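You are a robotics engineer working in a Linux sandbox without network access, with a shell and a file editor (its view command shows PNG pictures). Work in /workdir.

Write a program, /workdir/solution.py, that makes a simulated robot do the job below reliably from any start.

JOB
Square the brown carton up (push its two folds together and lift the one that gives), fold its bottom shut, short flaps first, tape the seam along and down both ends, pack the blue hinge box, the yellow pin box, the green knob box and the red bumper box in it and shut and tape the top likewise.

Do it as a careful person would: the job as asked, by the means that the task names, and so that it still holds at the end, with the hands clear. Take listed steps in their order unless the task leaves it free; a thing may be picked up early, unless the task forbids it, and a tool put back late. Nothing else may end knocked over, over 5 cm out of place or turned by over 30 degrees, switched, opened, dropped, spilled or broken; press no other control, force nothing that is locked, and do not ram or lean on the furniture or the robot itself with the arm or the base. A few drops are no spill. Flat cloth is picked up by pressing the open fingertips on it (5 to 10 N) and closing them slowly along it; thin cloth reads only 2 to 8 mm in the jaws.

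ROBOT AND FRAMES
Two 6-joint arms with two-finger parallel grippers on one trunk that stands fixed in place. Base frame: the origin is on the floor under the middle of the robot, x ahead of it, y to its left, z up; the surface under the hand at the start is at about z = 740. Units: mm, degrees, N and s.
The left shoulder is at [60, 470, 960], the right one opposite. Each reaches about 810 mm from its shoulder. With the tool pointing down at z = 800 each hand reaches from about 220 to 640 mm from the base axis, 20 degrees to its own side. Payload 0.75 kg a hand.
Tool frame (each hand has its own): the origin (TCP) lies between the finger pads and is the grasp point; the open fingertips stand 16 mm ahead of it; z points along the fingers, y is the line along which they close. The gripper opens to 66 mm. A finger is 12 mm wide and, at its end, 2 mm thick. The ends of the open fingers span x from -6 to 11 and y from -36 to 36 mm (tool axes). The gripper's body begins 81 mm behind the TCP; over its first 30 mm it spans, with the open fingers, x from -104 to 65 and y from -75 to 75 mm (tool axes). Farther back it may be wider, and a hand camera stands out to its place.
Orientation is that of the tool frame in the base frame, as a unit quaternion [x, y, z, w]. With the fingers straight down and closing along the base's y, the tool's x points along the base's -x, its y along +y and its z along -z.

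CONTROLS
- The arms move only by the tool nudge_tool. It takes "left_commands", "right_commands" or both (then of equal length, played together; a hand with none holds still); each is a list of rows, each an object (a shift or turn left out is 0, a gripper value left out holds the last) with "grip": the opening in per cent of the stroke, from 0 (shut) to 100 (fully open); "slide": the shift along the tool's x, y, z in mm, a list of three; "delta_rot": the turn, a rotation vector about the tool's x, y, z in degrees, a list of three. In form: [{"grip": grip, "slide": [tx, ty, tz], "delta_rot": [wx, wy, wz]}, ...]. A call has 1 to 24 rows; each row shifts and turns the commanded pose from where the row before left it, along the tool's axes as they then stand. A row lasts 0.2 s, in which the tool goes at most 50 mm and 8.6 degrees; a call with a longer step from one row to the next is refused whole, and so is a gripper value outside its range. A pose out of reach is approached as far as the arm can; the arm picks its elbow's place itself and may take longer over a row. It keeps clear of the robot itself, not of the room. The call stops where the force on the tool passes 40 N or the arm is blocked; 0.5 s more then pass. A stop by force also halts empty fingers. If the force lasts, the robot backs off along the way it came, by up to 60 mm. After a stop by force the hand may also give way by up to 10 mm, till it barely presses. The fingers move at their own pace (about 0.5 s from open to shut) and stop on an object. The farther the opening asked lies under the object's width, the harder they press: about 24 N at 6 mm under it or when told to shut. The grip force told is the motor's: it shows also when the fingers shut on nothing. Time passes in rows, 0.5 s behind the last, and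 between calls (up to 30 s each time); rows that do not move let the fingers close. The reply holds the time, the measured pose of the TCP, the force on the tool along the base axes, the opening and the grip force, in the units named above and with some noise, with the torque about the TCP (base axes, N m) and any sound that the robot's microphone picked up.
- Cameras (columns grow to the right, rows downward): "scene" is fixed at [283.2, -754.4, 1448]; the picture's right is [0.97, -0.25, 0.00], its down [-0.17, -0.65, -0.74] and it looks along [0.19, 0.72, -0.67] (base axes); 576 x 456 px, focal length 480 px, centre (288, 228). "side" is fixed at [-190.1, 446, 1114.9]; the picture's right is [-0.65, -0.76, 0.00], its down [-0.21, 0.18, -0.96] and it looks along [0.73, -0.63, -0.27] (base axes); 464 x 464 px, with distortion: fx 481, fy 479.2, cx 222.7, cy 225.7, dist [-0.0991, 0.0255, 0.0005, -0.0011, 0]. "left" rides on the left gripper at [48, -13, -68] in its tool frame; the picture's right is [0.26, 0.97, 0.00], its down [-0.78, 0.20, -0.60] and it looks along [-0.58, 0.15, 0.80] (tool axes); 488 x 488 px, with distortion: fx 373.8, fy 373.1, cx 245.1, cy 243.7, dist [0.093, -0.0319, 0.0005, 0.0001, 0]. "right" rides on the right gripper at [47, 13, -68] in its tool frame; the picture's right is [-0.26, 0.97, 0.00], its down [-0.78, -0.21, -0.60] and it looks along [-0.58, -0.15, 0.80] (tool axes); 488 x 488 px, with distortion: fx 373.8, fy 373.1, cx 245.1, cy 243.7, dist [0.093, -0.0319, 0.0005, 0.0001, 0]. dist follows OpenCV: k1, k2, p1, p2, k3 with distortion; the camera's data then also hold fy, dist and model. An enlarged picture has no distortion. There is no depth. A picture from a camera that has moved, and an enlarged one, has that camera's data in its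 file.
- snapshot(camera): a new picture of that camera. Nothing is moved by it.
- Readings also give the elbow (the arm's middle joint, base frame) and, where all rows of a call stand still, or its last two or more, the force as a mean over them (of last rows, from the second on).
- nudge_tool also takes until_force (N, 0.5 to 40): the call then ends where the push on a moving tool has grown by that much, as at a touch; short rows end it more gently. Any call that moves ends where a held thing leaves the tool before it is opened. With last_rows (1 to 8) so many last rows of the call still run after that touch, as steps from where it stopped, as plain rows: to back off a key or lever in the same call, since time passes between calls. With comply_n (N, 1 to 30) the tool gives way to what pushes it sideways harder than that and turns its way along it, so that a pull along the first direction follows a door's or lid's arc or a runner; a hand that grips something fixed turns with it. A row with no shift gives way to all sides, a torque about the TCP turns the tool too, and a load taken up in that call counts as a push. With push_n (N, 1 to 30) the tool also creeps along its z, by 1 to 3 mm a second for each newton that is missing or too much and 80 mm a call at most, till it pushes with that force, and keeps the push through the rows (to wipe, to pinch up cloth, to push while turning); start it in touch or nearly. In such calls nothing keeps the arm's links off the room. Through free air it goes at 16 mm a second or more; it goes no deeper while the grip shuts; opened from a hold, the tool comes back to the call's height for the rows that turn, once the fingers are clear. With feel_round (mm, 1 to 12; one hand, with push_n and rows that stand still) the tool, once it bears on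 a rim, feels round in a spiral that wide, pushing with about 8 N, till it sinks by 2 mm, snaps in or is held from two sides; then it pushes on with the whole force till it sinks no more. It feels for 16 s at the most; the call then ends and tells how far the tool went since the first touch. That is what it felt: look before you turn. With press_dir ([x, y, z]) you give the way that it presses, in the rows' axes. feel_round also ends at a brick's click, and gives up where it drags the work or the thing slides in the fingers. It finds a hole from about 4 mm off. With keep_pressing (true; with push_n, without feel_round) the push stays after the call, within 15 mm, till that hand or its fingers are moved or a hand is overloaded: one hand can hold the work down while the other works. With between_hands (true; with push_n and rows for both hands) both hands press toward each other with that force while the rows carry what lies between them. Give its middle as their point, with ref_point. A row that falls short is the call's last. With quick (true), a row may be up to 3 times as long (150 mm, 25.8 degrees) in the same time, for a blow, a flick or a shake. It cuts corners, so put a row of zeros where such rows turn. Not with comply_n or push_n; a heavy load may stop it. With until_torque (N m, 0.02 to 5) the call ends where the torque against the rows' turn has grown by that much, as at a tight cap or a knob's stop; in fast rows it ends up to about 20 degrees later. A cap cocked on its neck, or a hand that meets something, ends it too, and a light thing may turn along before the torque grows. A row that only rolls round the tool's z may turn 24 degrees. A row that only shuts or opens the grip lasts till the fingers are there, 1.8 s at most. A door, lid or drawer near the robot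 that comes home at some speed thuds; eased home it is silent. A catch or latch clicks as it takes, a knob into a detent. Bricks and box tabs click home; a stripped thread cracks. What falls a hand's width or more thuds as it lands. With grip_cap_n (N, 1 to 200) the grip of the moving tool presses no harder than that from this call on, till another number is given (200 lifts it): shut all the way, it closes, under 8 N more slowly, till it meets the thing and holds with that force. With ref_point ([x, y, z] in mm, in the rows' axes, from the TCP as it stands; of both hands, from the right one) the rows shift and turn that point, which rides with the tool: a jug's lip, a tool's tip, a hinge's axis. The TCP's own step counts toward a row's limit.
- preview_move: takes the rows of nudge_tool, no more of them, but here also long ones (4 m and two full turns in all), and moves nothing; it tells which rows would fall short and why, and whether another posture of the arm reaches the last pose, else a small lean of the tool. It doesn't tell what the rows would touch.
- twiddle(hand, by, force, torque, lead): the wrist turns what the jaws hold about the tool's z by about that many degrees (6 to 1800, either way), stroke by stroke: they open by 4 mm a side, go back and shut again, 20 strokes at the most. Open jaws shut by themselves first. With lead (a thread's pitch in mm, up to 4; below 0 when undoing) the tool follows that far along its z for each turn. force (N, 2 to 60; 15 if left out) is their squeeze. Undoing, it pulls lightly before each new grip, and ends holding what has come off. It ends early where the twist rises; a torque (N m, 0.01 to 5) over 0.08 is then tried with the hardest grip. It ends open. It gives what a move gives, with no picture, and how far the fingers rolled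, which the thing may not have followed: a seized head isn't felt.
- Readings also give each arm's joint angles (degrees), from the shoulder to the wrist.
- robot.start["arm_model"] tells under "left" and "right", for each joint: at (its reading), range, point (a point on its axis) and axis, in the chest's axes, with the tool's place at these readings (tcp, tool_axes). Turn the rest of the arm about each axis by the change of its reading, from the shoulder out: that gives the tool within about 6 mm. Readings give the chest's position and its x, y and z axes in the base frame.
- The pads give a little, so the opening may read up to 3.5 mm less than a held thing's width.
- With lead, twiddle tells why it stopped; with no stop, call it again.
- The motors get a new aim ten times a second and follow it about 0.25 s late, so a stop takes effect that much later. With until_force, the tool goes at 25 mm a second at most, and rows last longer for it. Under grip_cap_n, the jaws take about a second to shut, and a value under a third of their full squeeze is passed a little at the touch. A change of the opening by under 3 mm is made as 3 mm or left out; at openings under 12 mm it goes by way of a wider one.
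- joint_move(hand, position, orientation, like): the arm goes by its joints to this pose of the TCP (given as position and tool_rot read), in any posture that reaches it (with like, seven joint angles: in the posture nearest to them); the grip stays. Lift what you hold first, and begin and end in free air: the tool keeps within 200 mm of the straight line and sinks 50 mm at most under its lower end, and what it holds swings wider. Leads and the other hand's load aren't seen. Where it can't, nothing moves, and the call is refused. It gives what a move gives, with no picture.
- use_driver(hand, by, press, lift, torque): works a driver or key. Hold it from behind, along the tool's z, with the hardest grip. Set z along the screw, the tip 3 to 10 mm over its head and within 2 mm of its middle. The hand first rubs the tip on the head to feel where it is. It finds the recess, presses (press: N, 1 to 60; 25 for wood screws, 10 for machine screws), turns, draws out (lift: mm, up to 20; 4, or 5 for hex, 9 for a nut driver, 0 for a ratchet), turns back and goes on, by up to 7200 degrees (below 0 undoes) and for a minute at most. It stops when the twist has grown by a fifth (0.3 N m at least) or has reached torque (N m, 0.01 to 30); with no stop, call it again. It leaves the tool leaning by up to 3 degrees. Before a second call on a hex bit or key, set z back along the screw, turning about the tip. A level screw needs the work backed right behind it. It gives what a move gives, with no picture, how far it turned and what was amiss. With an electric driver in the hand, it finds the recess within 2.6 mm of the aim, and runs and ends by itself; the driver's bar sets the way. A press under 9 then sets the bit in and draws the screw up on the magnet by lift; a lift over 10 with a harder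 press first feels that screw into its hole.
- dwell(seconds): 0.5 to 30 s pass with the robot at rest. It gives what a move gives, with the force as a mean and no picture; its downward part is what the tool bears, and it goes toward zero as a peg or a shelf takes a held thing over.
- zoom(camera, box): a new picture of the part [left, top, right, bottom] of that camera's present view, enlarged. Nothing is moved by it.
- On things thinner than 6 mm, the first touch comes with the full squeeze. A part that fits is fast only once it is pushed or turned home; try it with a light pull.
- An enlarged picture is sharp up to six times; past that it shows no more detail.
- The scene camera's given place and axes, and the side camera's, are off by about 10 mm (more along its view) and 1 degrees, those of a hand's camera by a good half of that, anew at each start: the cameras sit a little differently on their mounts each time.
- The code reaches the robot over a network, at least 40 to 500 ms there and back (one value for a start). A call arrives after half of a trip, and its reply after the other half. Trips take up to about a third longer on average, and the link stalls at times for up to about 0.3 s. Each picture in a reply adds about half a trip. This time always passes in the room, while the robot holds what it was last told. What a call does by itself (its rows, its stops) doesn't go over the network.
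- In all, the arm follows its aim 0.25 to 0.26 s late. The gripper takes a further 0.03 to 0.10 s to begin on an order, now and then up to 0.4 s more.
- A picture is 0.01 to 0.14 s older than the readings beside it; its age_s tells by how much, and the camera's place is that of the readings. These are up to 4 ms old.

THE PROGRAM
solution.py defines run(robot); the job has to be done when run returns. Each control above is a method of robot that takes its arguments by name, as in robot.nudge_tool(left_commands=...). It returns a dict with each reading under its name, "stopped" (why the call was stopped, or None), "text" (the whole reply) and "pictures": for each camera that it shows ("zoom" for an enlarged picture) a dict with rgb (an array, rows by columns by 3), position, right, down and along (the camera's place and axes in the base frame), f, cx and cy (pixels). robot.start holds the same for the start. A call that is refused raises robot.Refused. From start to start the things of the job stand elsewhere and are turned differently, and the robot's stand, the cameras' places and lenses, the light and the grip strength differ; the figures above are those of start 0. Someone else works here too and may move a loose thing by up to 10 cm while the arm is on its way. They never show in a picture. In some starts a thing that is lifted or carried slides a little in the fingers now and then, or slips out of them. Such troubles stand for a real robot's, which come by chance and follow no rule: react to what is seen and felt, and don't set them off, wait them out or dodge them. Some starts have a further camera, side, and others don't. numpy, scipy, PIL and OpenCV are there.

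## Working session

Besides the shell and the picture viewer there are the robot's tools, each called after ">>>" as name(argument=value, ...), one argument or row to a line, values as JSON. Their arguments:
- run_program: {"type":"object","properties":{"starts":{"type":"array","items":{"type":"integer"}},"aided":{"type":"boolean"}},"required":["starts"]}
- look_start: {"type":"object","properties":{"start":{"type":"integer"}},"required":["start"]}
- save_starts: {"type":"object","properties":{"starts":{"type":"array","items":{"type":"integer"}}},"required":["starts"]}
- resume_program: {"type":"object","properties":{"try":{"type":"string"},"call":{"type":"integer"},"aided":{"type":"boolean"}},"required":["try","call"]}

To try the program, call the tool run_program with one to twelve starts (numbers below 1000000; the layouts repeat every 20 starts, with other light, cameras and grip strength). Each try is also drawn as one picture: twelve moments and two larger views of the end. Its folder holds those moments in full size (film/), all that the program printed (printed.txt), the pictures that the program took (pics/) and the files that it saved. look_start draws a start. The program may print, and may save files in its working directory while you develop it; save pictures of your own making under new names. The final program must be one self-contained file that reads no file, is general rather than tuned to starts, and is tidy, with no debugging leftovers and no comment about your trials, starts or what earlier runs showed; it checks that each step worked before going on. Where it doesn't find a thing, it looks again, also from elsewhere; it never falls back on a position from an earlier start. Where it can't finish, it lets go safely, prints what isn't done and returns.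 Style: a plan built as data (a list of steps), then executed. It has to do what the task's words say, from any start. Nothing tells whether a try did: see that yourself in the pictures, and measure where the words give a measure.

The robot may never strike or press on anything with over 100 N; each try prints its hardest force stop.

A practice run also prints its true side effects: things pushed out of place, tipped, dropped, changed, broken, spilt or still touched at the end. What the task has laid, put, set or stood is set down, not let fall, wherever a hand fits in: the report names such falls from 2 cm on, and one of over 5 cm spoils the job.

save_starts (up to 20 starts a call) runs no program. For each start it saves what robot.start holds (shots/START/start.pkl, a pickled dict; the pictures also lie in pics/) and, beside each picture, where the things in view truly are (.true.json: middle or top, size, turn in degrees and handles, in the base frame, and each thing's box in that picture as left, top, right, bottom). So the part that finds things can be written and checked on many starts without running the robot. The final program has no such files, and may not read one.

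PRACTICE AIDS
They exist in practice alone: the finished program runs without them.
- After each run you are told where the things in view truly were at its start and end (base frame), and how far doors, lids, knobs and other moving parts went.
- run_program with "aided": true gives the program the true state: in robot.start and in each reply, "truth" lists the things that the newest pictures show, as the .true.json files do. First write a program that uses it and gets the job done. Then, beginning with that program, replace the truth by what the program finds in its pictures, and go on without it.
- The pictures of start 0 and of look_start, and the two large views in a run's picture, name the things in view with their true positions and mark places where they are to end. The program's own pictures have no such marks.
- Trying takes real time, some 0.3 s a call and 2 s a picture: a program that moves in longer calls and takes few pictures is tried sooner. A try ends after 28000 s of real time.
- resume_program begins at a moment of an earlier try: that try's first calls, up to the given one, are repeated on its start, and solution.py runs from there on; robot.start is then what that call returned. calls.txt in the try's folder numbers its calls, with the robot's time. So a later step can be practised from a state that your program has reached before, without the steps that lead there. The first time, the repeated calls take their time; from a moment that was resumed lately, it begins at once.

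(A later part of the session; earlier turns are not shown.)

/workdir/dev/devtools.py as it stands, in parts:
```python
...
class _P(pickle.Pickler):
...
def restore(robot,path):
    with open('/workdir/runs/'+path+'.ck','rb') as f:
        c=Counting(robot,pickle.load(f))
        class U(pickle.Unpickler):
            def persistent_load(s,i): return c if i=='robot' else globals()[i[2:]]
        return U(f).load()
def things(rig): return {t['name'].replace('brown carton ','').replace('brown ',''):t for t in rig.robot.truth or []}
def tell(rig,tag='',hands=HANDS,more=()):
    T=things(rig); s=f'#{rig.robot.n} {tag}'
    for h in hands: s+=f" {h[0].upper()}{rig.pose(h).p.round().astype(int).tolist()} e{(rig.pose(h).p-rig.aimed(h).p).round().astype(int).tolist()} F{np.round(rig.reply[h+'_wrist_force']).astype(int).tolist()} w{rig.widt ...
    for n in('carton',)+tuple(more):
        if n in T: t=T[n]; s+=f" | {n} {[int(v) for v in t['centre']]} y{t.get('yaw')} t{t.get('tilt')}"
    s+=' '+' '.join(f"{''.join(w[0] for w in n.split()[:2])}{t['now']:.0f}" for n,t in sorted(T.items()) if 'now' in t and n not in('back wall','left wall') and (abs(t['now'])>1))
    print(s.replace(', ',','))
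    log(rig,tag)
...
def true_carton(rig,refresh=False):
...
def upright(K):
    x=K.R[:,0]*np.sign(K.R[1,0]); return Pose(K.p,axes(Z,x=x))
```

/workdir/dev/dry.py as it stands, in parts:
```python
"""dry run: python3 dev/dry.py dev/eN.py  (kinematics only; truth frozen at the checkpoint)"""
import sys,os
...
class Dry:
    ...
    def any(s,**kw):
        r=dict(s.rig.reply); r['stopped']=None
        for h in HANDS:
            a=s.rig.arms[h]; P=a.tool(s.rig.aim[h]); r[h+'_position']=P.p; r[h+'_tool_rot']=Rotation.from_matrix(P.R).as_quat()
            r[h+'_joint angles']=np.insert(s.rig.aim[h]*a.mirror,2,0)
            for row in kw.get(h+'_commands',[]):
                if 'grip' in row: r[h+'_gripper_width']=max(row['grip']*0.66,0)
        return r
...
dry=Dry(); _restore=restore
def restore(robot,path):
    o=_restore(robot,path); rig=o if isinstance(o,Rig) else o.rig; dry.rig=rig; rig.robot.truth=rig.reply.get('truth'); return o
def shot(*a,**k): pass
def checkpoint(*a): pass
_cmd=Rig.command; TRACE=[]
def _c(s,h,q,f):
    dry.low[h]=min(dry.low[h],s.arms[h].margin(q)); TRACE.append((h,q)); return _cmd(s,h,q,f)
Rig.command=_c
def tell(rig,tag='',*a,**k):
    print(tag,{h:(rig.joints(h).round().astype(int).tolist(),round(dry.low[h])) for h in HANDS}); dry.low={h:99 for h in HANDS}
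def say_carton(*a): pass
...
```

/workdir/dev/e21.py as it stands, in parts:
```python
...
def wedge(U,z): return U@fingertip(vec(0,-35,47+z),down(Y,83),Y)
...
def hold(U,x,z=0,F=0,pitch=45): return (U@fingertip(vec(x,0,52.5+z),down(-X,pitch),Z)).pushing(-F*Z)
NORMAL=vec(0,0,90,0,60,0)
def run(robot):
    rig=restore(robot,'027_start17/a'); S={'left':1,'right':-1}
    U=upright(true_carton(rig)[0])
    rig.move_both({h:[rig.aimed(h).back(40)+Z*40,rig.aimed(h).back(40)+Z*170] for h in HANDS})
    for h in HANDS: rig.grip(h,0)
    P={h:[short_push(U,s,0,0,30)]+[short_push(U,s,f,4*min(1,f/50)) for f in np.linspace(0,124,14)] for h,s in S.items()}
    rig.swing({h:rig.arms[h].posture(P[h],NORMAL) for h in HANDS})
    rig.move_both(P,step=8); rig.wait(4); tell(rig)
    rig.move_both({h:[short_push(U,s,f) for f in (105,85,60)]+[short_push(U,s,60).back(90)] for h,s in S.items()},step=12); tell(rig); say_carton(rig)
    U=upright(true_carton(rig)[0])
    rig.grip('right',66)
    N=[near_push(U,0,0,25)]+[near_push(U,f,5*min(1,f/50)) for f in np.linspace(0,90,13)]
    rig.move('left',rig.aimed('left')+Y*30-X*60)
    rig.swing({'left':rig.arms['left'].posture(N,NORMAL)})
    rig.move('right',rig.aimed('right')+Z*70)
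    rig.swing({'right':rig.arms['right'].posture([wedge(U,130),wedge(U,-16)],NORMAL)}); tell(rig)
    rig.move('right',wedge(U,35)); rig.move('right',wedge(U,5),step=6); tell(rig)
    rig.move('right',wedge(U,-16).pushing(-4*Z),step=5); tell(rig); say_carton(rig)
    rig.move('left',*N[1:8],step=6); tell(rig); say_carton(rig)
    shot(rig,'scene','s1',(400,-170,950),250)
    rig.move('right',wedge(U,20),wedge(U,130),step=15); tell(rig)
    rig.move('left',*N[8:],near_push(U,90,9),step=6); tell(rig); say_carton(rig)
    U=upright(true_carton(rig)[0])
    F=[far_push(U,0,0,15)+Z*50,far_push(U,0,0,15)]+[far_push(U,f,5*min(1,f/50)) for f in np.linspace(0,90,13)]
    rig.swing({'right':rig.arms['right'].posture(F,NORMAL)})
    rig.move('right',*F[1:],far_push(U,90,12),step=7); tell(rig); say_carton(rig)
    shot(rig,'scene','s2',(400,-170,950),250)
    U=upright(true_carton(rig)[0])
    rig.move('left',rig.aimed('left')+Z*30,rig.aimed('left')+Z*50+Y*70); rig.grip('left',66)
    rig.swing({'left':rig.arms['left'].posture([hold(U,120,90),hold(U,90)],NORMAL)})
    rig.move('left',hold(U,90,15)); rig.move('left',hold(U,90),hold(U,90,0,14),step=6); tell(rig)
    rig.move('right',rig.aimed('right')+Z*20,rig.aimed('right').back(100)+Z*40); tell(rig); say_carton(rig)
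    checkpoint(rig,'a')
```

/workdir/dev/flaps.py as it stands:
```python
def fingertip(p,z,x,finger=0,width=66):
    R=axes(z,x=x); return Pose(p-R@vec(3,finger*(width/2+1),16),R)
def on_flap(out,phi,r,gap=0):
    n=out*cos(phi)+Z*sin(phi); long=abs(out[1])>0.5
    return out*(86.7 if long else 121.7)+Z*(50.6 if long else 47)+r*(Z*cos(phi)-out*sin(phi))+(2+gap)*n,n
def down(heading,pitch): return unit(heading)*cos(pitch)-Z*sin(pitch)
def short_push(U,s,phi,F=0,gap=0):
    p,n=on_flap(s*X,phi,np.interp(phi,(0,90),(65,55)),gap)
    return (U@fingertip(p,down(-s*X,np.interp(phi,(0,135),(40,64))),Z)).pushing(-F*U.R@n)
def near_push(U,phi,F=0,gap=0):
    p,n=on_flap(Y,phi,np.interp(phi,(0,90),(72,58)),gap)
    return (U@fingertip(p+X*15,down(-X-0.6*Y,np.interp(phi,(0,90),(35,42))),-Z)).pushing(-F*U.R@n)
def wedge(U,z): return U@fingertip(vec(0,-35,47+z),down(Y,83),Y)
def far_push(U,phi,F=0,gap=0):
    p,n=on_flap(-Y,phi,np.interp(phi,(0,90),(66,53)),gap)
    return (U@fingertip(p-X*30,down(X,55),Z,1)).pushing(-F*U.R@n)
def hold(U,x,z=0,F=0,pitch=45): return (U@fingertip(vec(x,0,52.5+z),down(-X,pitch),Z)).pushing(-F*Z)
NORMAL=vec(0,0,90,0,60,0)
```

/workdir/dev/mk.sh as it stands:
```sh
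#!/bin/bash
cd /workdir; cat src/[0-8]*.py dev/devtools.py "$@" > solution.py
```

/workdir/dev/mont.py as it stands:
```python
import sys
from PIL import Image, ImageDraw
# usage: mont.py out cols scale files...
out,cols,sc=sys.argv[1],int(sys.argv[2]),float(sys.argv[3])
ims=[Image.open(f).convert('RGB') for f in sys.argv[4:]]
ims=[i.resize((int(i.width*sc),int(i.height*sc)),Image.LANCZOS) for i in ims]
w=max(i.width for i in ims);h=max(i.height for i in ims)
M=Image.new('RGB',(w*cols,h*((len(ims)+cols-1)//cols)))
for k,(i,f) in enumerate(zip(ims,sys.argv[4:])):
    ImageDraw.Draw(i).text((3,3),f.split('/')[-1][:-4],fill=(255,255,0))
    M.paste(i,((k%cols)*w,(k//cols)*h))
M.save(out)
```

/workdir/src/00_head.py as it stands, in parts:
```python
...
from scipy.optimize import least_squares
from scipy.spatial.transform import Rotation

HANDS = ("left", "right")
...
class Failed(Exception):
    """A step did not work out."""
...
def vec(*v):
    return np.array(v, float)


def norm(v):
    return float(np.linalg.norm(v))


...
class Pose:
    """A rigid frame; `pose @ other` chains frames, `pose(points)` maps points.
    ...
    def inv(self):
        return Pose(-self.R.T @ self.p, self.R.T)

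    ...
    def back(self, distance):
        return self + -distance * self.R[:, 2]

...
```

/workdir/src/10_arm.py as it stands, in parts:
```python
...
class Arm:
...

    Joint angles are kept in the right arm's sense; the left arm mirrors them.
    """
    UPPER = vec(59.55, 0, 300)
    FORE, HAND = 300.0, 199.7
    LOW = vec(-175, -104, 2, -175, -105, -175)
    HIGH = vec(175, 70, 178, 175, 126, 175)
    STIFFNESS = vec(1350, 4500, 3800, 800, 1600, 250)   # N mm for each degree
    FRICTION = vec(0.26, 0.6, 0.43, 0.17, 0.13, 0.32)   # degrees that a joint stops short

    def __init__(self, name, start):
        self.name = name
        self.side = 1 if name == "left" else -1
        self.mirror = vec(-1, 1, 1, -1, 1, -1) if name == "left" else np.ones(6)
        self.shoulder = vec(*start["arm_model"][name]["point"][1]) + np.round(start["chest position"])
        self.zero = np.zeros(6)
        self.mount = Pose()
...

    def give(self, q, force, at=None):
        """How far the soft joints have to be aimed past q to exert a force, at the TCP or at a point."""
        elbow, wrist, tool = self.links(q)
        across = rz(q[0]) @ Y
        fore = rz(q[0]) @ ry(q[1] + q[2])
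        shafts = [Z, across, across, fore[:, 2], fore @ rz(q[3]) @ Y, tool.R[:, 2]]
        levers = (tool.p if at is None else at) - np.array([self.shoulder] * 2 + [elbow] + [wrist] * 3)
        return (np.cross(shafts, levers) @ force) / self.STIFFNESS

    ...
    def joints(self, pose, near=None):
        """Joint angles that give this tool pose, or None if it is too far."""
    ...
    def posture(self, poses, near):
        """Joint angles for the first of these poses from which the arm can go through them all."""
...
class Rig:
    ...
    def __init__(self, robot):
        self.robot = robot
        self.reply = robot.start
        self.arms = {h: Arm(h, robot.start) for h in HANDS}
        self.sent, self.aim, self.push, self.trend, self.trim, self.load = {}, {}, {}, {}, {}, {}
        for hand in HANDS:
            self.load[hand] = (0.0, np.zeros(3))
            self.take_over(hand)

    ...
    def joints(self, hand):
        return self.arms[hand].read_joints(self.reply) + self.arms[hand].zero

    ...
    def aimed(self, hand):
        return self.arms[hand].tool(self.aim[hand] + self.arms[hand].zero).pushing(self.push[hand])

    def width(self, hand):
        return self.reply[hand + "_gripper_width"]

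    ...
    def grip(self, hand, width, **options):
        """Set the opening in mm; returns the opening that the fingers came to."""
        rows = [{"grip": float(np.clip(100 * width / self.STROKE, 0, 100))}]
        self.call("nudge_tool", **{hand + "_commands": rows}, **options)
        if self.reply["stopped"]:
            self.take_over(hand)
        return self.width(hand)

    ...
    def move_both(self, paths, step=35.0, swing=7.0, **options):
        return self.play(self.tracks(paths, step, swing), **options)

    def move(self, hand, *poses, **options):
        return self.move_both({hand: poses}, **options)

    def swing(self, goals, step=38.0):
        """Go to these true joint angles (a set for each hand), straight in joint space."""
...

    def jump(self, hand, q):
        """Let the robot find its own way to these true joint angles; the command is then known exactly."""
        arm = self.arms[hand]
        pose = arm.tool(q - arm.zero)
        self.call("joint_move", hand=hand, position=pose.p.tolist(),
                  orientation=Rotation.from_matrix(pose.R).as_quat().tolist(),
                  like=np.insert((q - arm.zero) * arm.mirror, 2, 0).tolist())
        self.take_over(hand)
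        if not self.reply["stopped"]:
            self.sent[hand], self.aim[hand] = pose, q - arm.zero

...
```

```bash
cd /workdir; python3 - <<'E'
s=open('src/10_arm.py').read()
s=s.replace('''    def give(self, q, force, at=None):''','''    def balls(self, postures, width, held):
        """Centres (for each posture) and radii of balls that fill the arm, its hand and what it holds."""
        q = np.atleast_2d(postures)
        upper = Rotation.from_euler("ZY", q[:, :2], degrees=True)
        fore = Rotation.from_euler("ZY", np.c_[q[:, 0], q[:, 1] + q[:, 2]], degrees=True)
        R = (fore * Rotation.from_euler("ZYZ", q[:, 3:], degrees=True)).as_matrix()
        elbow = self.shoulder + upper.apply(self.UPPER)
        wrist = elbow + fore.apply(self.FORE * Z)
        fingers = [(3, s * (width / 2 + 1 + 0.22 * d), 16 - d, 5 + 0.3 * d) for s in (1, -1) for d in (5, 22, 45, 70)]
        own = np.vstack([fingers, self.BODY, *held])
        hand = wrist[:, None] + np.einsum("nij,mj->nmi", R, own[:, :3] + self.HAND * Z)
        forearm = np.linspace(wrist, elbow, 7, axis=1)
        return np.concatenate([hand, forearm], 1), np.r_[own[:, 3], [36] * 7]

    def give(self, q, force, at=None):''')
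s=s.replace('''    FRICTION =''','''    BODY = np.array([(0, -48, -89, 34), (0, 0, -89, 34), (0, 48, -89, 34), (46, -14, -80, 25), (46, 14, -80, 25),
                     (-74, 0, -140, 36), (0, 0, -130, 45), (0, 0, -170, 38)])   # balls: x, y, z, radius
    FRICTION =''')
s=s.replace('''        for hand in HANDS:
            self.load[hand] = (0.0, np.zeros(3))
''','''        self.held = {hand: [] for hand in HANDS}   # balls in the tool frame
        self.blocks = {}                           # what to keep clear of: name -> (pose, half sizes)
        for hand in HANDS:
            self.load[hand] = (0.0, np.zeros(3))
''')
s=s.replace('''    def jump(self, hand, q):''','''    def clearance(self, hand, postures, but=()):
        """For each posture, how near the arm comes to a block or to the other arm."""
        other = HANDS[1 - HANDS.index(hand)]
        centres, radii = self.arms[hand].balls(postures, self.width(hand), self.held[hand])
        theirs, sizes = self.arms[other].balls(self.joints(other), self.width(other), self.held[other])
        gaps = [(cdist(centres.reshape(-1, 3), theirs[0]) - sizes).min(1).reshape(len(centres), -1)]
        for name, (pose, half) in self.blocks.items():
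            if name not in but:
                beyond = np.abs(pose.inv()(centres)) - half
                gaps.append(np.linalg.norm(np.maximum(beyond, 0), axis=-1) + np.minimum(beyond.max(-1), 0))
        return (np.min(gaps, 0) - radii).min(1)

    def route(self, hand, goal, room=30.0):
        """Postures to swing through so that the arm gets to the goal clear of everything."""
        arm, weights = self.arms[hand], vec(7, 7, 5, 2.5, 3.5, 1.5)
        ends = np.array([self.aim[hand] + arm.zero, goal])
        near = self.clearance(hand, ends) - 2

        def length(*postures):
            return np.linalg.norm(np.diff(postures, axis=0) * weights, axis=1).sum()

        def free(a, b):
            postures = np.linspace(a, b, 2 + int(length(a, b) / 15))
            away = np.linalg.norm((postures[:, None] - ends) * weights, axis=-1)
            return (self.clearance(hand, postures) >= np.minimum(room, (near + 0.12 * away).min(1))).all()

        if free(*ends):
            return [goal]
        random, reached, routes = np.random.default_rng(0), ([], []), []
        for i in range(900):
            middle = ends[0] + random.uniform() * (ends[1] - ends[0])
            via = np.clip(middle + random.normal(size=6) * (50 + i / 3) / weights,
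                          arm.LOW + arm.zero + 5, arm.HIGH + arm.zero - 5)
            linked = [free(end, via) for end in ends]
            if all(linked):
                routes.append([via, goal])
            elif any(linked):
                side = linked.index(True)
                reached[side].append(via)
                for other in sorted(reached[1 - side], key=lambda q: length(q, via))[:2]:
                    if free(via, other):
                        routes.append([other, via, goal] if side else [via, other, goal])
            if len(routes) >= 12:
                break
        if not routes:
            raise Failed(f"the {hand} arm finds no free way")
        return min(routes, key=lambda vias: length(ends[0], *vias))

    def travel(self, hand, *poses, step=38.0):
        """Go through free air to the first of these poses, in a posture that suits them all."""
        self.go(hand, self.arms[hand].posture(poses, self.joints(hand)), step)

    def go(self, hand, goal, step=38.0):
        for _ in range(3):
            if all(self.swing({hand: q}, step) for q in self.route(hand, goal)):
                if np.abs(self.joints(hand) - goal).max() > 30:
                    self.jump(hand, goal)
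                return
        raise Failed(f"the {hand} arm is held up on its way")

    def jump(self, hand, q):''')
open('src/10_arm.py','w').write(s)
s=open('src/00_head.py').read()
s=s.replace("from scipy.spatial.transform","from scipy.spatial.distance import cdist\nfrom scipy.spatial.transform")
open('src/00_head.py','w').write(s)
s=open('dev/devtools.py').read()
s=s.replace("        return U(f).load()","""        o=U(f).load(); rig=o if isinstance(o,Rig) else o.rig
        if not hasattr(rig,'held'): rig.held={h:[] for h in HANDS}; rig.blocks={}
        return o""")
s+='''def span(lo,hi): return Pose((vec(*lo)+hi)/2),(vec(*hi)-lo)/2
def furnish(rig,U=None,half=(126,91,136)):
    rig.blocks.update(table=span((255,-900,0),(1100,400,740)),platform=span((-400,-330,0),(185,330,840)),leaflet=span((610,-480,740),(900,20,1010)),
      gun=span((300,-650,740),(640,-470,800)),boxes=span((350,10,740),(530,240,792)))
    if U is not None: rig.blocks['carton']=(U,vec(*half))
'''
open('dev/devtools.py','w').write(s)
s=open('dev/dry.py').read()
s=s.replace("TRACE.append((h,q));","CL[h]=min(CL[h],s.clearance(h,q,but=('carton',))[0]);")
s=s.replace("TRACE=[]","CL={h:99 for h in HANDS}")
s=s.replace("print(tag,{h:(rig.joints(h).round().astype(int).tolist(),round(dry.low[h])) for h in HANDS});","print(tag,*[f'{h[0]}{rig.joints(h).round().astype(int).tolist()} m{dry.low[h]:.0f} c{CL[h]:.0f}'.replace(', ',',') for h in HANDS if dry.low[h]<99]); CL.update({h:99 for h in HANDS});")
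open('dev/dry.py','w').write(s)
s=open('dev/e21.py').read()
s=s.replace("    rig.move_both({h:[rig.aimed(h).back(40)+Z*40,rig.aimed(h).back(40)+Z*170] for h in HANDS})\n","    furnish(rig,U)\n")
s=s.replace("    rig.swing({h:rig.arms[h].posture(P[h],NORMAL) for h in HANDS})\n","    for h in HANDS: rig.travel(h,*P[h])\n")
s=s.replace("    rig.move('left',rig.aimed('left')+Y*30-X*60)\n    rig.swing({'left':rig.arms['left'].posture(N,NORMAL)})\n    rig.move('right',rig.aimed('right')+Z*70)\n    rig.swing({'right':rig.arms['right'].posture([wedge(U,130),wedge(U,-16)],NORMAL)}); tell(rig)","    rig.travel('left',*N); rig.travel('right',wedge(U,130),wedge(U,-16)); tell(rig)")
s=s.replace("rig.swing({'right':rig.arms['right'].posture(F,NORMAL)})","rig.travel('right',*F)")
s=s.replace("rig.swing({'left':rig.arms['left'].posture([hold(U,120,90),hold(U,90)],NORMAL)})","furnish(rig,U-Z*42,(126,91,95)); rig.travel('left',hold(U,100,40),hold(U,90))")
open('dev/e21.py','w').write(s)
E
time python3 dev/dry.py dev/e21.py && dev/mk.sh dev/e21.py
```

```text
 l[-55,49,46,163,-62,39] m13 c18 r[20,8,116,34,52,89] m36 c-1
 l[-49,28,63,152,-60,48] m14 c99 r[5,-3,108,41,76,84] m51 c99
 l[-76,30,72,33,28,-40] m29 c99 r[37,30,45,4,111,38] m16 c99
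 r[37,29,71,4,86,36] m24 c77
 r[37,30,74,4,82,36] m41 c66
 l[-68,37,63,16,30,-20] m33 c20
 r[37,30,45,4,111,38] m16 c25
 l[-67,42,61,13,30,-17] m28 c41
 r[23,7,112,41,54,89] m18 c37
 l[-51,36,71,-40,42,-119] m30 c44
 r[14,-3,100,35,77,97] m50 c99
real	0m1.342s
user	0m1.317s
sys	0m0.105s
```

>>> resume_program(
  try="027_start17",
  call=39,
  aided=true,
)

```text
start 17: the program crashed; ended at 159 s after 28 calls; force stops 0; side effects: spares carton back bottom is still touched; spares carton front bottom is still touched; picture: runs/034_start17/film.png
truly, at the start (base frame, mm): brown carton middle [440.0, -150.0, 742.0], turned -90.0 degrees; blue hinge box middle [395.0, 180.0, 769.0], turned -90.0 degrees; brown carton inside top [395.0, -150.0, 828.0], turned -90.0 degrees; yellow pin box middle [395.0, 65.0, 764.0], turned -90.0 degrees; green knob box middle [485.0, 180.0, 769.0], turned -90.0 degrees; red bumper box middle [485.0, 65.0, 761.0], turned -90.0 degrees; spares board middle [440.0, 125.0, 744.0], turned -90.0 degrees; brown carton left bottom flap middle [350.0, -115.0, 749.0], turned to 0.0 degrees (shut 90.0, open 0.0); brown carton front bottom flap middle [346.0, -150.0, 742.0], turned to 0.0 degrees (shut 90.0, open 0.0); brown carton left wall middle [440.0, -115.0, 749.0], turned to 2.0 degrees (shut 90.0, open 0.0); brown carton back bottom flap middle [346.0, -320.0, 752.0], turned to 0.0 degrees (shut 90.0, open 0.0); brown carton back wall middle [440.0, -320.0, 752.0], turned to 178.0 degrees (shut 90.0, open 0.0); brown carton right bottom flap middle [350.0, -355.0, 745.0], turned to -0.0 degrees (shut 90.0, open 0.0); brown carton left top flap middle [530.0, -115.0, 749.0], turned to 0.0 degrees (shut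 90.0, open 0.0); brown carton front top flap middle [534.0, -150.0, 742.0], turned to 0.0 degrees (shut 90.0, open 0.0); brown carton right wall middle [440.0, -355.0, 745.0], turned to 2.0 degrees (shut 90.0, open 0.0)
truly, at the end (base frame, mm): brown carton middle [347.0, -153.0, 876.0], turned -107.0 degrees; blue hinge box middle [395.0, 180.0, 769.0], turned -90.0 degrees; brown carton inside top [430.0, -178.0, 921.0], turned -107.0 degrees; yellow pin box middle [395.0, 65.0, 764.0], turned -90.0 degrees; green knob box middle [485.0, 180.0, 769.0], turned -90.0 degrees; red bumper box middle [485.0, 65.0, 761.0], turned -90.0 degrees; brown carton back bottom flap middle [505.0, -201.0, 969.0], turned to 11.9 degrees (shut 90.0, open 0.0); brown carton right bottom flap middle [407.0, -255.0, 931.0], turned to 79.3 degrees (shut 90.0, open 0.0); brown carton front bottom flap middle [356.0, -156.0, 969.0], turned to 13.1 degrees (shut 90.0, open 0.0); brown carton back wall middle [513.0, -204.0, 876.0], turned to 90.1 degrees (shut 90.0, open 0.0); brown carton left bottom flap middle [453.0, -103.0, 931.0], turned to 79.2 degrees (shut 90.0, open 0.0); brown carton right wall middle [395.0, -295.0, 876.0], turned to 89.9 degrees (shut 90.0, open 0.0); brown carton left wall middle [465.0, -62.0, 876.0], turned to 89.9 degrees (shut 90.0, open 0.0); brown carton back top flap middle [518.0, -205.0, 782.0], turned to -7.9 degrees (shut 90.0, open 0.0); brown carton right top flap middle [394.0, -295.0, 786.0], turned to 0.0 degrees (shut 90.0, open 0.0); brown carton front top flap middle [348.0, -154.0, 783.0], turned to 2.4 degrees (shut 90.0, open 0.0)
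truly, parts that move: brown carton left bottom flap turns from 90 (shut) to 0 (open) degrees: 0 at the start, 0 to 127.3 on the way, 79.2 at the end; brown carton front bottom flap turns from 90 (shut) to 0 (open) degrees: 0 at the start, 0 to 30.7 on the way, 13.1 at the end; brown carton left wall turns from 90 (shut) to 0 (open) degrees: 2 at the start, 2 to 89.9 on the way, 89.9 at the end; brown carton back bottom flap turns from 90 (shut) to 0 (open) degrees: 0 at the start, 0 to 13.2 on the way, 11.9 at the end; brown carton back wall turns from 90 (shut) to 0 (open) degrees: 178 at the start, 90.1 to 178 on the way, 90.1 at the end; brown carton right bottom flap turns from 90 (shut) to 0 (open) degrees: -0 at the start, -0 to 132 on the way, 79.3 at the end; brown carton left top flap turns from 90 (shut) to 0 (open) degrees: 0 at the start, 0 to 0 on the way, 0 at the end; brown carton front top flap turns from 90 (shut) to 0 (open) degrees: 0 at the start, -1.6 to 7.1 on the way, 2.4 at the end
#47  L[385,-88,910] e[0,-1,3] F[-1,0,4] w0 R[387,-259,905] e[-1,-1,-2] F[0,2,4] w0 | carton [298,-173,876] y-89.0 t90 bt-1 ft2 lb127 rb132 rw88
#48  L[383,-31,1031] e[-1,0,-4] F[8,-11,2] w0 R[388,-314,1035] e[-1,1,0] F[0,1,-5] w0 | carton [298,-173,876] y-89.0 t90 ft1 lb74 rb77 rw88
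     K [ 385.  -174.   876.3] yaw 91.0 Z [   0.    0. -100.] th 88.3
#53  L[262,-152,1007] e[-3,-1,-4] F[3,-11,-1] w0 R[427,-173,1072] e[2,0,3] F[-6,-4,-3] w66 | carton [298,-173,876] y-89.0 t90 ft1 lb74 rb77 rw88
#55  L[263,-152,1007] e[-2,0,-4] F[3,-10,-2] w0 R[427,-173,947] e[2,1,4] F[2,1,6] w64 | carton [298,-173,876] y-89.0 t90 ft1 lb77 rb82 rw88
#56  L[263,-151,1007] e[-2,0,-4] F[2,-9,-1] w0 R[427,-174,929] e[2,0,6] F[-1,-1,11] w61 | carton [299,-173,876] y-89.0 t90 lb89 rb94 rw88
     K [ 385.5 -173.5  876.3] yaw 91.2 Z [   0.    0. -100.] th 88.3
#57  L[321,-158,995] e[-16,-8,8] F[-8,7,6] w0 R[429,-174,929] e[4,0,6] F[0,0,10] w61 | carton [301,-173,876] y-89.0 t90 fb31 lb89 rb94 rw88
     K [ 387.5 -173.5  876.3] yaw 91.2 Z [   0.    0. -100.] th 88.3
#59  L[355,-141,982] e[18,10,-4] F[-5,8,2] w0 R[426,-173,1070] e[2,0,1] F[-12,-8,-6] w66 | carton [356,-160,876] y-101.0 t90 fb13 ft-2 lb80 rb79 rw90
#60  L[352,-145,921] e[1,6,-21] F[-4,8,0] w0 R[426,-173,1070] e[2,0,1] F[-10,-8,-6] w66 | carton [367,-162,876] y-101.0 t90 fb13 ft-1 lb79 rb79 rw90
     K [ 452.  -178.5  876.3] yaw 79.1 Z [  -0.    0. -100.] th 89.9
#64  L[334,-153,918] e[-17,-2,-24] F[-5,6,2] w0 R[466,-232,960] e[22,-13,20] F[14,-2,30] w66 | carton [348,-159,876] y-105.0 t90 bb13 bt-4 fb13 ft7 lb79 rb79 rw90
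     K [ 431.6 -181.5  876.1] yaw 74.8 Z [   0.2   -0.  -100. ] th 89.9
Traceback (most recent call last):
  File "solution.py", line 817, in run
    furnish(rig,U-Z*42,(126,91,95)); rig.travel('left',hold(U,100,40),hold(U,90))
                                     ~~~~~~~~~~^^^^^^^^^^^^^^^^^^^^^^^^^^^^^^^^^^
  File "solution.py", line 462, in travel
    self.go(hand, self.arms[hand].posture(poses, self.joints(hand)), step)
                  ~~~~~~~~~~~~~~~~~~~~~~~^^^^^^^^^^^^^^^^^^^^^^^^^^
  File "solution.py", line 232, in posture
    raise Failed(f"the {self.name} hand cannot reach {poses[0].p.round()}")
<run_path>.Failed: the left hand cannot reach [461. -72. 978.]
```

View /workdir/runs/034_start17/s1.png

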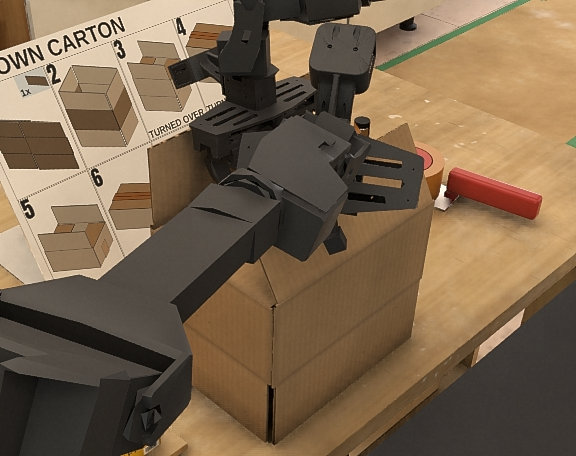

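```bash
cd /workdir; python3 - <<'E'
s=open('dev/e21.py').read()
i=s.index("    rig.move('left',*N[1:8]")
s=s[:i]+'''    checkpoint(rig,'w')
    for k in range(1,12,2):
        rig.move('left',*N[k:k+2],step=6); tell(rig,str(k),['left'])
    tell(rig)
    shot(rig,'side','s1',(380,-170,970),150); shot(rig,'scene','s2',(380,-170,970),150); shot(rig,'left','s3'); shot(rig,'right','s4')
'''
open('dev/e22.py','w').write(s)
E
python3 dev/dry.py dev/e22.py >/dev/null && dev/mk.sh dev/e22.py
```

```text
(no output)
```

>>> resume_program(
  try="027_start17",
  call=39,
  aided=true,
)

```text
start 17: the program ran to its end; ended at 145 s after 28 calls; force stops 0; side effects: spares carton back bottom is still touched; spares carton front bottom is still touched; spares carton left bottom is still touched; spares carton right bottom is still touched; picture: runs/035_start17/film.png
truly, at the start (base frame, mm): brown carton middle [440.0, -150.0, 742.0], turned -90.0 degrees; blue hinge box middle [395.0, 180.0, 769.0], turned -90.0 degrees; brown carton inside top [395.0, -150.0, 828.0], turned -90.0 degrees; yellow pin box middle [395.0, 65.0, 764.0], turned -90.0 degrees; green knob box middle [485.0, 180.0, 769.0], turned -90.0 degrees; red bumper box middle [485.0, 65.0, 761.0], turned -90.0 degrees; spares board middle [440.0, 125.0, 744.0], turned -90.0 degrees; brown carton left bottom flap middle [350.0, -115.0, 749.0], turned to 0.0 degrees (shut 90.0, open 0.0); brown carton front bottom flap middle [346.0, -150.0, 742.0], turned to 0.0 degrees (shut 90.0, open 0.0); brown carton left wall middle [440.0, -115.0, 749.0], turned to 2.0 degrees (shut 90.0, open 0.0); brown carton back bottom flap middle [346.0, -320.0, 752.0], turned to 0.0 degrees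 (shut 90.0, open 0.0); brown carton back wall middle [440.0, -320.0, 752.0], turned to 178.0 degrees (shut 90.0, open 0.0); brown carton right bottom flap middle [350.0, -355.0, 745.0], turned to -0.0 degrees (shut 90.0, open 0.0); brown carton left top flap middle [530.0, -115.0, 749.0], turned to 0.0 degrees (shut 90.0, open 0.0); brown carton front top flap middle [534.0, -150.0, 742.0], turned to 0.0 degrees (shut 90.0, open 0.0); brown carton right wall middle [440.0, -355.0, 745.0], turned to 2.0 degrees (shut 90.0, open 0.0)
truly, at the end (base frame, mm): brown carton middle [301.0, -172.0, 876.0], turned -89.0 degrees; blue hinge box middle [395.0, 180.0, 769.0], turned -90.0 degrees; yellow pin box middle [395.0, 65.0, 764.0], turned -90.0 degrees; brown carton front bottom flap middle [344.0, -172.0, 931.0], turned to 85.2 degrees (shut 90.0, open 0.0); brown carton back bottom flap middle [474.0, -175.0, 970.0], turned to 1.1 degrees (shut 90.0, open 0.0); brown carton back wall middle [474.0, -175.0, 876.0], turned to 91.9 degrees (shut 90.0, open 0.0); brown carton left bottom flap middle [385.0, -95.0, 923.0], turned to 90.2 degrees (shut 90.0, open 0.0); brown carton right bottom flap middle [390.0, -252.0, 919.0], turned to 95.1 degrees (shut 90.0, open 0.0); brown carton left wall middle [386.0, -52.0, 876.0], turned to 88.1 degrees (shut 90.0, open 0.0); brown carton right wall middle [390.0, -295.0, 876.0], turned to 88.1 degrees (shut 90.0, open 0.0); brown carton back top flap middle [473.0, -175.0, 783.0], turned to 1.3 degrees (shut 90.0, open 0.0); brown carton front top flap middle [301.0, -172.0, 783.0], turned to 0.3 degrees (shut 90.0, open 0.0); brown carton right top flap middle [390.0, -295.0, 787.0], turned to 0.0 degrees (shut 90.0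, open 0.0); brown carton left top flap middle [386.0, -52.0, 787.0], turned to 0.0 degrees (shut 90.0, open 0.0); carton leaflet middle [720.0, -230.0, 873.0], turned -90.0 degrees; spares board middle [440.0, 125.0, 744.0], turned -90.0 degrees
truly, parts that move: brown carton left bottom flap turns from 90 (shut) to 0 (open) degrees: 0 at the start, 0 to 129.7 on the way, 90.2 at the end; brown carton front bottom flap turns from 90 (shut) to 0 (open) degrees: 0 at the start, 0 to 85.2 on the way, 85.2 at the end; brown carton left wall turns from 90 (shut) to 0 (open) degrees: 2 at the start, 2 to 88.4 on the way, 88.1 at the end; brown carton back bottom flap turns from 90 (shut) to 0 (open) degrees: 0 at the start, 0 to 1.2 on the way, 1.1 at the end; brown carton back wall turns from 90 (shut) to 0 (open) degrees: 178 at the start, 91.6 to 178 on the way, 91.9 at the end; brown carton right bottom flap turns from 90 (shut) to 0 (open) degrees: -0 at the start, -0 to 132.9 on the way, 95.1 at the end; brown carton left top flap turns from 90 (shut) to 0 (open) degrees: 0 at the start, 0 to 0 on the way, 0 at the end; brown carton front top flap turns from 90 (shut) to 0 (open) degrees: 0 at the start, 0 to 2.5 on the way, 0.3 at the end
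#47  L[385,-87,908] e[-1,0,1] F[-6,7,3] w0 R[386,-259,904] e[-2,-1,-3] F[-1,2,4] w0 | carton [298,-173,876] y-89.0 t90 ft2 lb130 rb133 rw88
#48  L[383,-31,1031] e[-1,-1,-3] F[8,-11,2] w0 R[388,-313,1034] e[-1,1,0] F[0,1,-5] w0 | carton [298,-173,876] y-89.0 t90 ft2 lb76 rb78 rw88
     K [ 384.8 -174.   876.3] yaw 91.0 Z [   0.    0. -100.] th 88.3
#53  L[263,-151,1005] e[-2,0,-6] F[2,-8,-1] w0 R[425,-173,1072] e[0,0,3] F[-11,-8,-7] w66 | carton [298,-173,876] y-89.0 t90 ft2 lb76 rb78 rw88
#55  L[263,-151,1006] e[-2,0,-5] F[2,-8,-2] w0 R[426,-173,947] e[1,0,3] F[1,0,5] w65 | carton [298,-173,876] y-89.0 t90 ft2 lb77 rb82 rw88
#56  L[263,-151,1006] e[-2,0,-5] F[1,-7,0] w0 R[427,-174,928] e[2,0,5] F[5,4,15] w62 | carton [299,-173,876] y-89.0 t90 lb90 rb95 rw88
     K [ 385.8 -173.8  876.3] yaw 91.0 Z [   0.    0. -100.] th 88.2
CHECKPOINT w 57
#58 1 L[293,-152,1011] e[-6,-1,2] F[-6,12,0] w0 | carton [299,-173,876] y-89.0 t90 fb4 lb90 rb95 rw88
#59 3 L[303,-156,1007] e[-13,-5,4] F[-8,10,1] w0 | carton [300,-173,876] y-89.0 t90 fb11 lb90 rb95 rw88
#60 5 L[313,-158,1000] e[-17,-7,7] F[-10,10,4] w0 | carton [301,-173,876] y-89.0 t90 bb1 bt1 fb21 lb90 rb95 rw88
#61 7 L[326,-158,988] e[-15,-8,8] F[-9,6,6] w0 | carton [301,-172,876] y-89.0 t90 bb1 bt2 fb39 lb90 rb95 rw88
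#62 9 L[339,-158,974] e[-10,-7,9] F[-6,5,6] w0 | carton [301,-172,876] y-89.0 t90 bb1 bt2 fb60 lb90 rb95 rw88
#63 11 L[345,-156,956] e[-6,-5,6] F[-4,6,6] w0 | carton [301,-172,876] y-89.0 t90 bb1 bt1 fb81 lb90 rb95 rw88
#63  L[345,-156,956] e[-6,-5,6] F[-4,6,6] w0 R[429,-174,928] e[4,0,5] F[4,2,11] w62 | carton [301,-172,876] y-89.0 t90 bb1 bt1 fb81 lb90 rb95 rw88
```

```bash
cd /workdir; python3 dev/mont.py tmp/a.png 2 0.9 runs/035_start17/s[1-4].png
```

```text
(no output)
```

View /workdir/tmp/a.png

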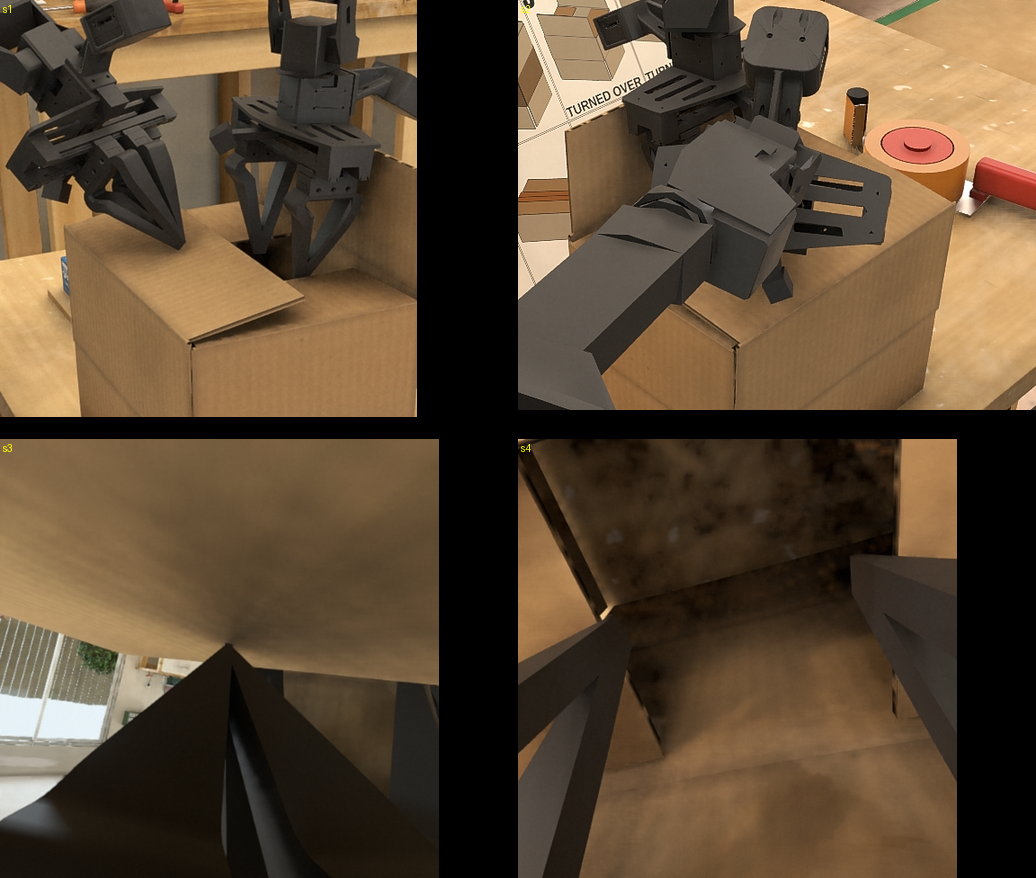

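```bash
cd /workdir
sed -i 's/np.interp(phi,(0,90),(72,58))/66/' dev/flaps.py
cat dev/flaps.py > dev/e23.py; cat >> dev/e23.py <<'E'
def run(robot):
    rig=restore(robot,'035_start17/w')
    U=upright(true_carton(rig)[0])
    N=[near_push(U,f,7*min(1,f/45)) for f in np.linspace(0,90,13)]
    rig.move('left',*N,near_push(U,90,12),step=6); tell(rig); say_carton(rig)
    rig.move('right',wedge(U,20),wedge(U,130),step=15); tell(rig)
    U=upright(true_carton(rig)[0])
    F=[far_push(U,0,0,15)+Z*50,far_push(U,0,0,15)]+[far_push(U,f,7*min(1,f/45)) for f in np.linspace(0,90,13)]
    rig.travel('right',*F)
    rig.move('right',*F[1:8],step=7); tell(rig)
    rig.move('right',*F[8:],far_push(U,90,14),step=7); tell(rig); say_carton(rig)
    shot(rig,'side','s1',(400,-170,950),200)
    U=upright(true_carton(rig)[0])
    rig.move('left',rig.aimed('left')+Z*40); rig.grip('left',66)
    furnish(rig,U-Z*42,(126,91,95)); rig.travel('left',hold(U,100,40),hold(U,90))
    rig.move('left',hold(U,90,15)); rig.move('left',hold(U,90),hold(U,90,0,14),step=6); tell(rig)
    rig.move('right',rig.aimed('right')+Z*20,rig.aimed('right').back(100)+Z*40); tell(rig); say_carton(rig)
    checkpoint(rig,'a')
E
python3 dev/dry.py dev/e23.py && dev/mk.sh dev/e23.py
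```

```text
 l[-66,43,59,12,31,-15] m27 c17
 r[37,30,46,4,110,38] m17 c20
 r[22,6,104,37,62,95] m18 c48
 r[23,7,112,41,54,89] m63 c38
 l[-51,36,71,-40,42,-119] m28 c37
 r[14,-3,100,35,77,97] m50 c99
```

>>> resume_program(
  try="035_start17",
  call=57,
  aided=true,
)

```text
start 17: the program ran to its end; ended at 172 s after 16 calls; force stops 0; side effects: spares carton left bottom is still touched; spares carton back bottom is still touched; spares carton front bottom is still touched; picture: runs/036_start17/film.png
truly, at the start (base frame, mm): brown carton middle [440.0, -150.0, 742.0], turned -90.0 degrees; blue hinge box middle [395.0, 180.0, 769.0], turned -90.0 degrees; brown carton inside top [395.0, -150.0, 828.0], turned -90.0 degrees; yellow pin box middle [395.0, 65.0, 764.0], turned -90.0 degrees; green knob box middle [485.0, 180.0, 769.0], turned -90.0 degrees; red bumper box middle [485.0, 65.0, 761.0], turned -90.0 degrees; spares board middle [440.0, 125.0, 744.0], turned -90.0 degrees; brown carton left bottom flap middle [350.0, -115.0, 749.0], turned to 0.0 degrees (shut 90.0, open 0.0); brown carton front bottom flap middle [346.0, -150.0, 742.0], turned to 0.0 degrees (shut 90.0, open 0.0); brown carton left wall middle [440.0, -115.0, 749.0], turned to 2.0 degrees (shut 90.0, open 0.0); brown carton back bottom flap middle [346.0, -320.0, 752.0], turned to 0.0 degrees (shut 90.0, open 0.0); brown carton back wall middle [440.0, -320.0, 752.0], turned to 178.0 degrees (shut 90.0, open 0.0); brown carton right bottom flap middle [350.0, -355.0, 745.0], turned to -0.0 degrees (shut 90.0, open 0.0); brown carton left top flap middle [530.0, -115.0, 749.0], turned to 0.0 degrees (shut 90.0, open 0.0); brown carton front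 top flap middle [534.0, -150.0, 742.0], turned to 0.0 degrees (shut 90.0, open 0.0); brown carton right wall middle [440.0, -355.0, 745.0], turned to 2.0 degrees (shut 90.0, open 0.0)
truly, at the end (base frame, mm): brown carton middle [226.0, -155.0, 872.0], turned -95.0 degrees; blue hinge box middle [395.0, 180.0, 769.0], turned -90.0 degrees; brown carton inside top [312.0, -163.0, 917.0], turned -95.0 degrees; yellow pin box middle [395.0, 65.0, 764.0], turned -90.0 degrees; green knob box middle [485.0, 180.0, 769.0], turned -90.0 degrees; red bumper box middle [485.0, 65.0, 761.0], turned -90.0 degrees; brown carton left bottom flap middle [317.0, -88.0, 914.0], turned to 97.3 degrees (shut 90.0, open 0.0); brown carton left wall middle [323.0, -45.0, 873.0], turned to 87.7 degrees (shut 90.0, open 0.0); brown carton back bottom flap middle [407.0, -179.0, 966.0], turned to -13.0 degrees (shut 90.0, open 0.0); brown carton back wall middle [398.0, -178.0, 873.0], turned to 92.3 degrees (shut 90.0, open 0.0); brown carton front bottom flap middle [265.0, -159.0, 939.0], turned to 67.9 degrees (shut 90.0, open 0.0); brown carton left top flap middle [323.0, -47.0, 783.0], turned to 1.7 degrees (shut 90.0, open 0.0); brown carton right bottom flap middle [306.0, -245.0, 921.0], turned to 87.6 degrees (shut 90.0, open 0.0); brown carton back top flap middle [411.0, -179.0, 781.0], turned to -17.5 degrees (shut 90.0, open 0.0); brown carton right wall middle [300.0, -288.0, 873.0], turned to 87.7 degrees (shut 90.0, open 0.0); brown carton front top flap middle [227.0, -155.0, 779.0], turned to 1.3 degrees (shut 90.0, open 0.0)
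truly, parts that move: brown carton left bottom flap turns from 90 (shut) to 0 (open) degrees: 0 at the start, 0 to 129.7 on the way, 97.3 at the end; brown carton front bottom flap turns from 90 (shut) to 0 (open) degrees: 0 at the start, 0 to 90.3 on the way, 67.9 at the end; brown carton left wall turns from 90 (shut) to 0 (open) degrees: 2 at the start, 2 to 88.6 on the way, 87.7 at the end; brown carton back bottom flap turns from 90 (shut) to 0 (open) degrees: 0 at the start, -16.8 to 10.6 on the way, -13 at the end; brown carton back wall turns from 90 (shut) to 0 (open) degrees: 178 at the start, 91.4 to 178 on the way, 92.3 at the end; brown carton right bottom flap turns from 90 (shut) to 0 (open) degrees: -0 at the start, -0 to 132.9 on the way, 87.6 at the end; brown carton left top flap turns from 90 (shut) to 0 (open) degrees: 0 at the start, 0 to 1.7 on the way, 1.7 at the end; brown carton front top flap turns from 90 (shut) to 0 (open) degrees: 0 at the start, 0 to 13.9 on the way, 1.3 at the end
#59  L[364,-150,947] e[5,1,5] F[1,-2,14] w0 R[429,-174,928] e[4,0,5] F[3,1,11] w62 | carton [301,-172,876] y-89.0 t90 bb1 bt1 fb90 lb90 rb95 rw88
     K [ 387.8 -173.5  876.3] yaw 90.9 Z [   0.    0. -100.] th 88.1
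#60  L[364,-150,947] e[5,1,6] F[1,0,15] w0 R[425,-172,1072] e[-1,1,3] F[-11,-8,-5] w66 | carton [298,-173,876] y-89.0 t90 fb90 ft2 lb90 rb90 rw88
#63  L[360,-150,943] e[1,0,1] F[-1,0,13] w0 R[405,-215,992] e[2,0,4] F[13,2,5] w66 | carton [276,-173,874] y-89.0 t89 bb11 bt-4 fb90 ft14 lb90 rb90 rw88
#64  L[357,-150,933] e[-3,1,-9] F[0,-2,9] w0 R[398,-217,961] e[13,-2,21] F[2,-4,37] w66 | carton [252,-162,876] y-95.0 t90 bb-1 bt-2 fb90 ft6 lb90 rb90 rw89
     K [ 338.7 -172.   876.2] yaw 84.7 Z [   0.2    0.1 -100. ] th 88.6
#71  L[361,-65,936] e[13,4,-2] F[11,-10,16] w65 R[395,-217,954] e[10,-2,14] F[3,-2,30] w66 | carton [227,-158,873] y-95.0 t90 bb-17 bt-18 fb66 lb89 rb87 rw88
#72  L[361,-63,933] e[13,6,-5] F[3,0,14] w63 R[385,-271,1062] e[-2,1,0] F[1,0,-4] w66 | carton [226,-155,872] y-95.0 t90 bb-13 bt-18 fb68 ft1 lb97 lt2 rb88 rw88
     K [ 311.7 -166.5  872.6] yaw 84.7 Z [   0.4    0.  -100. ] th 87.7
CHECKPOINT a 73
```

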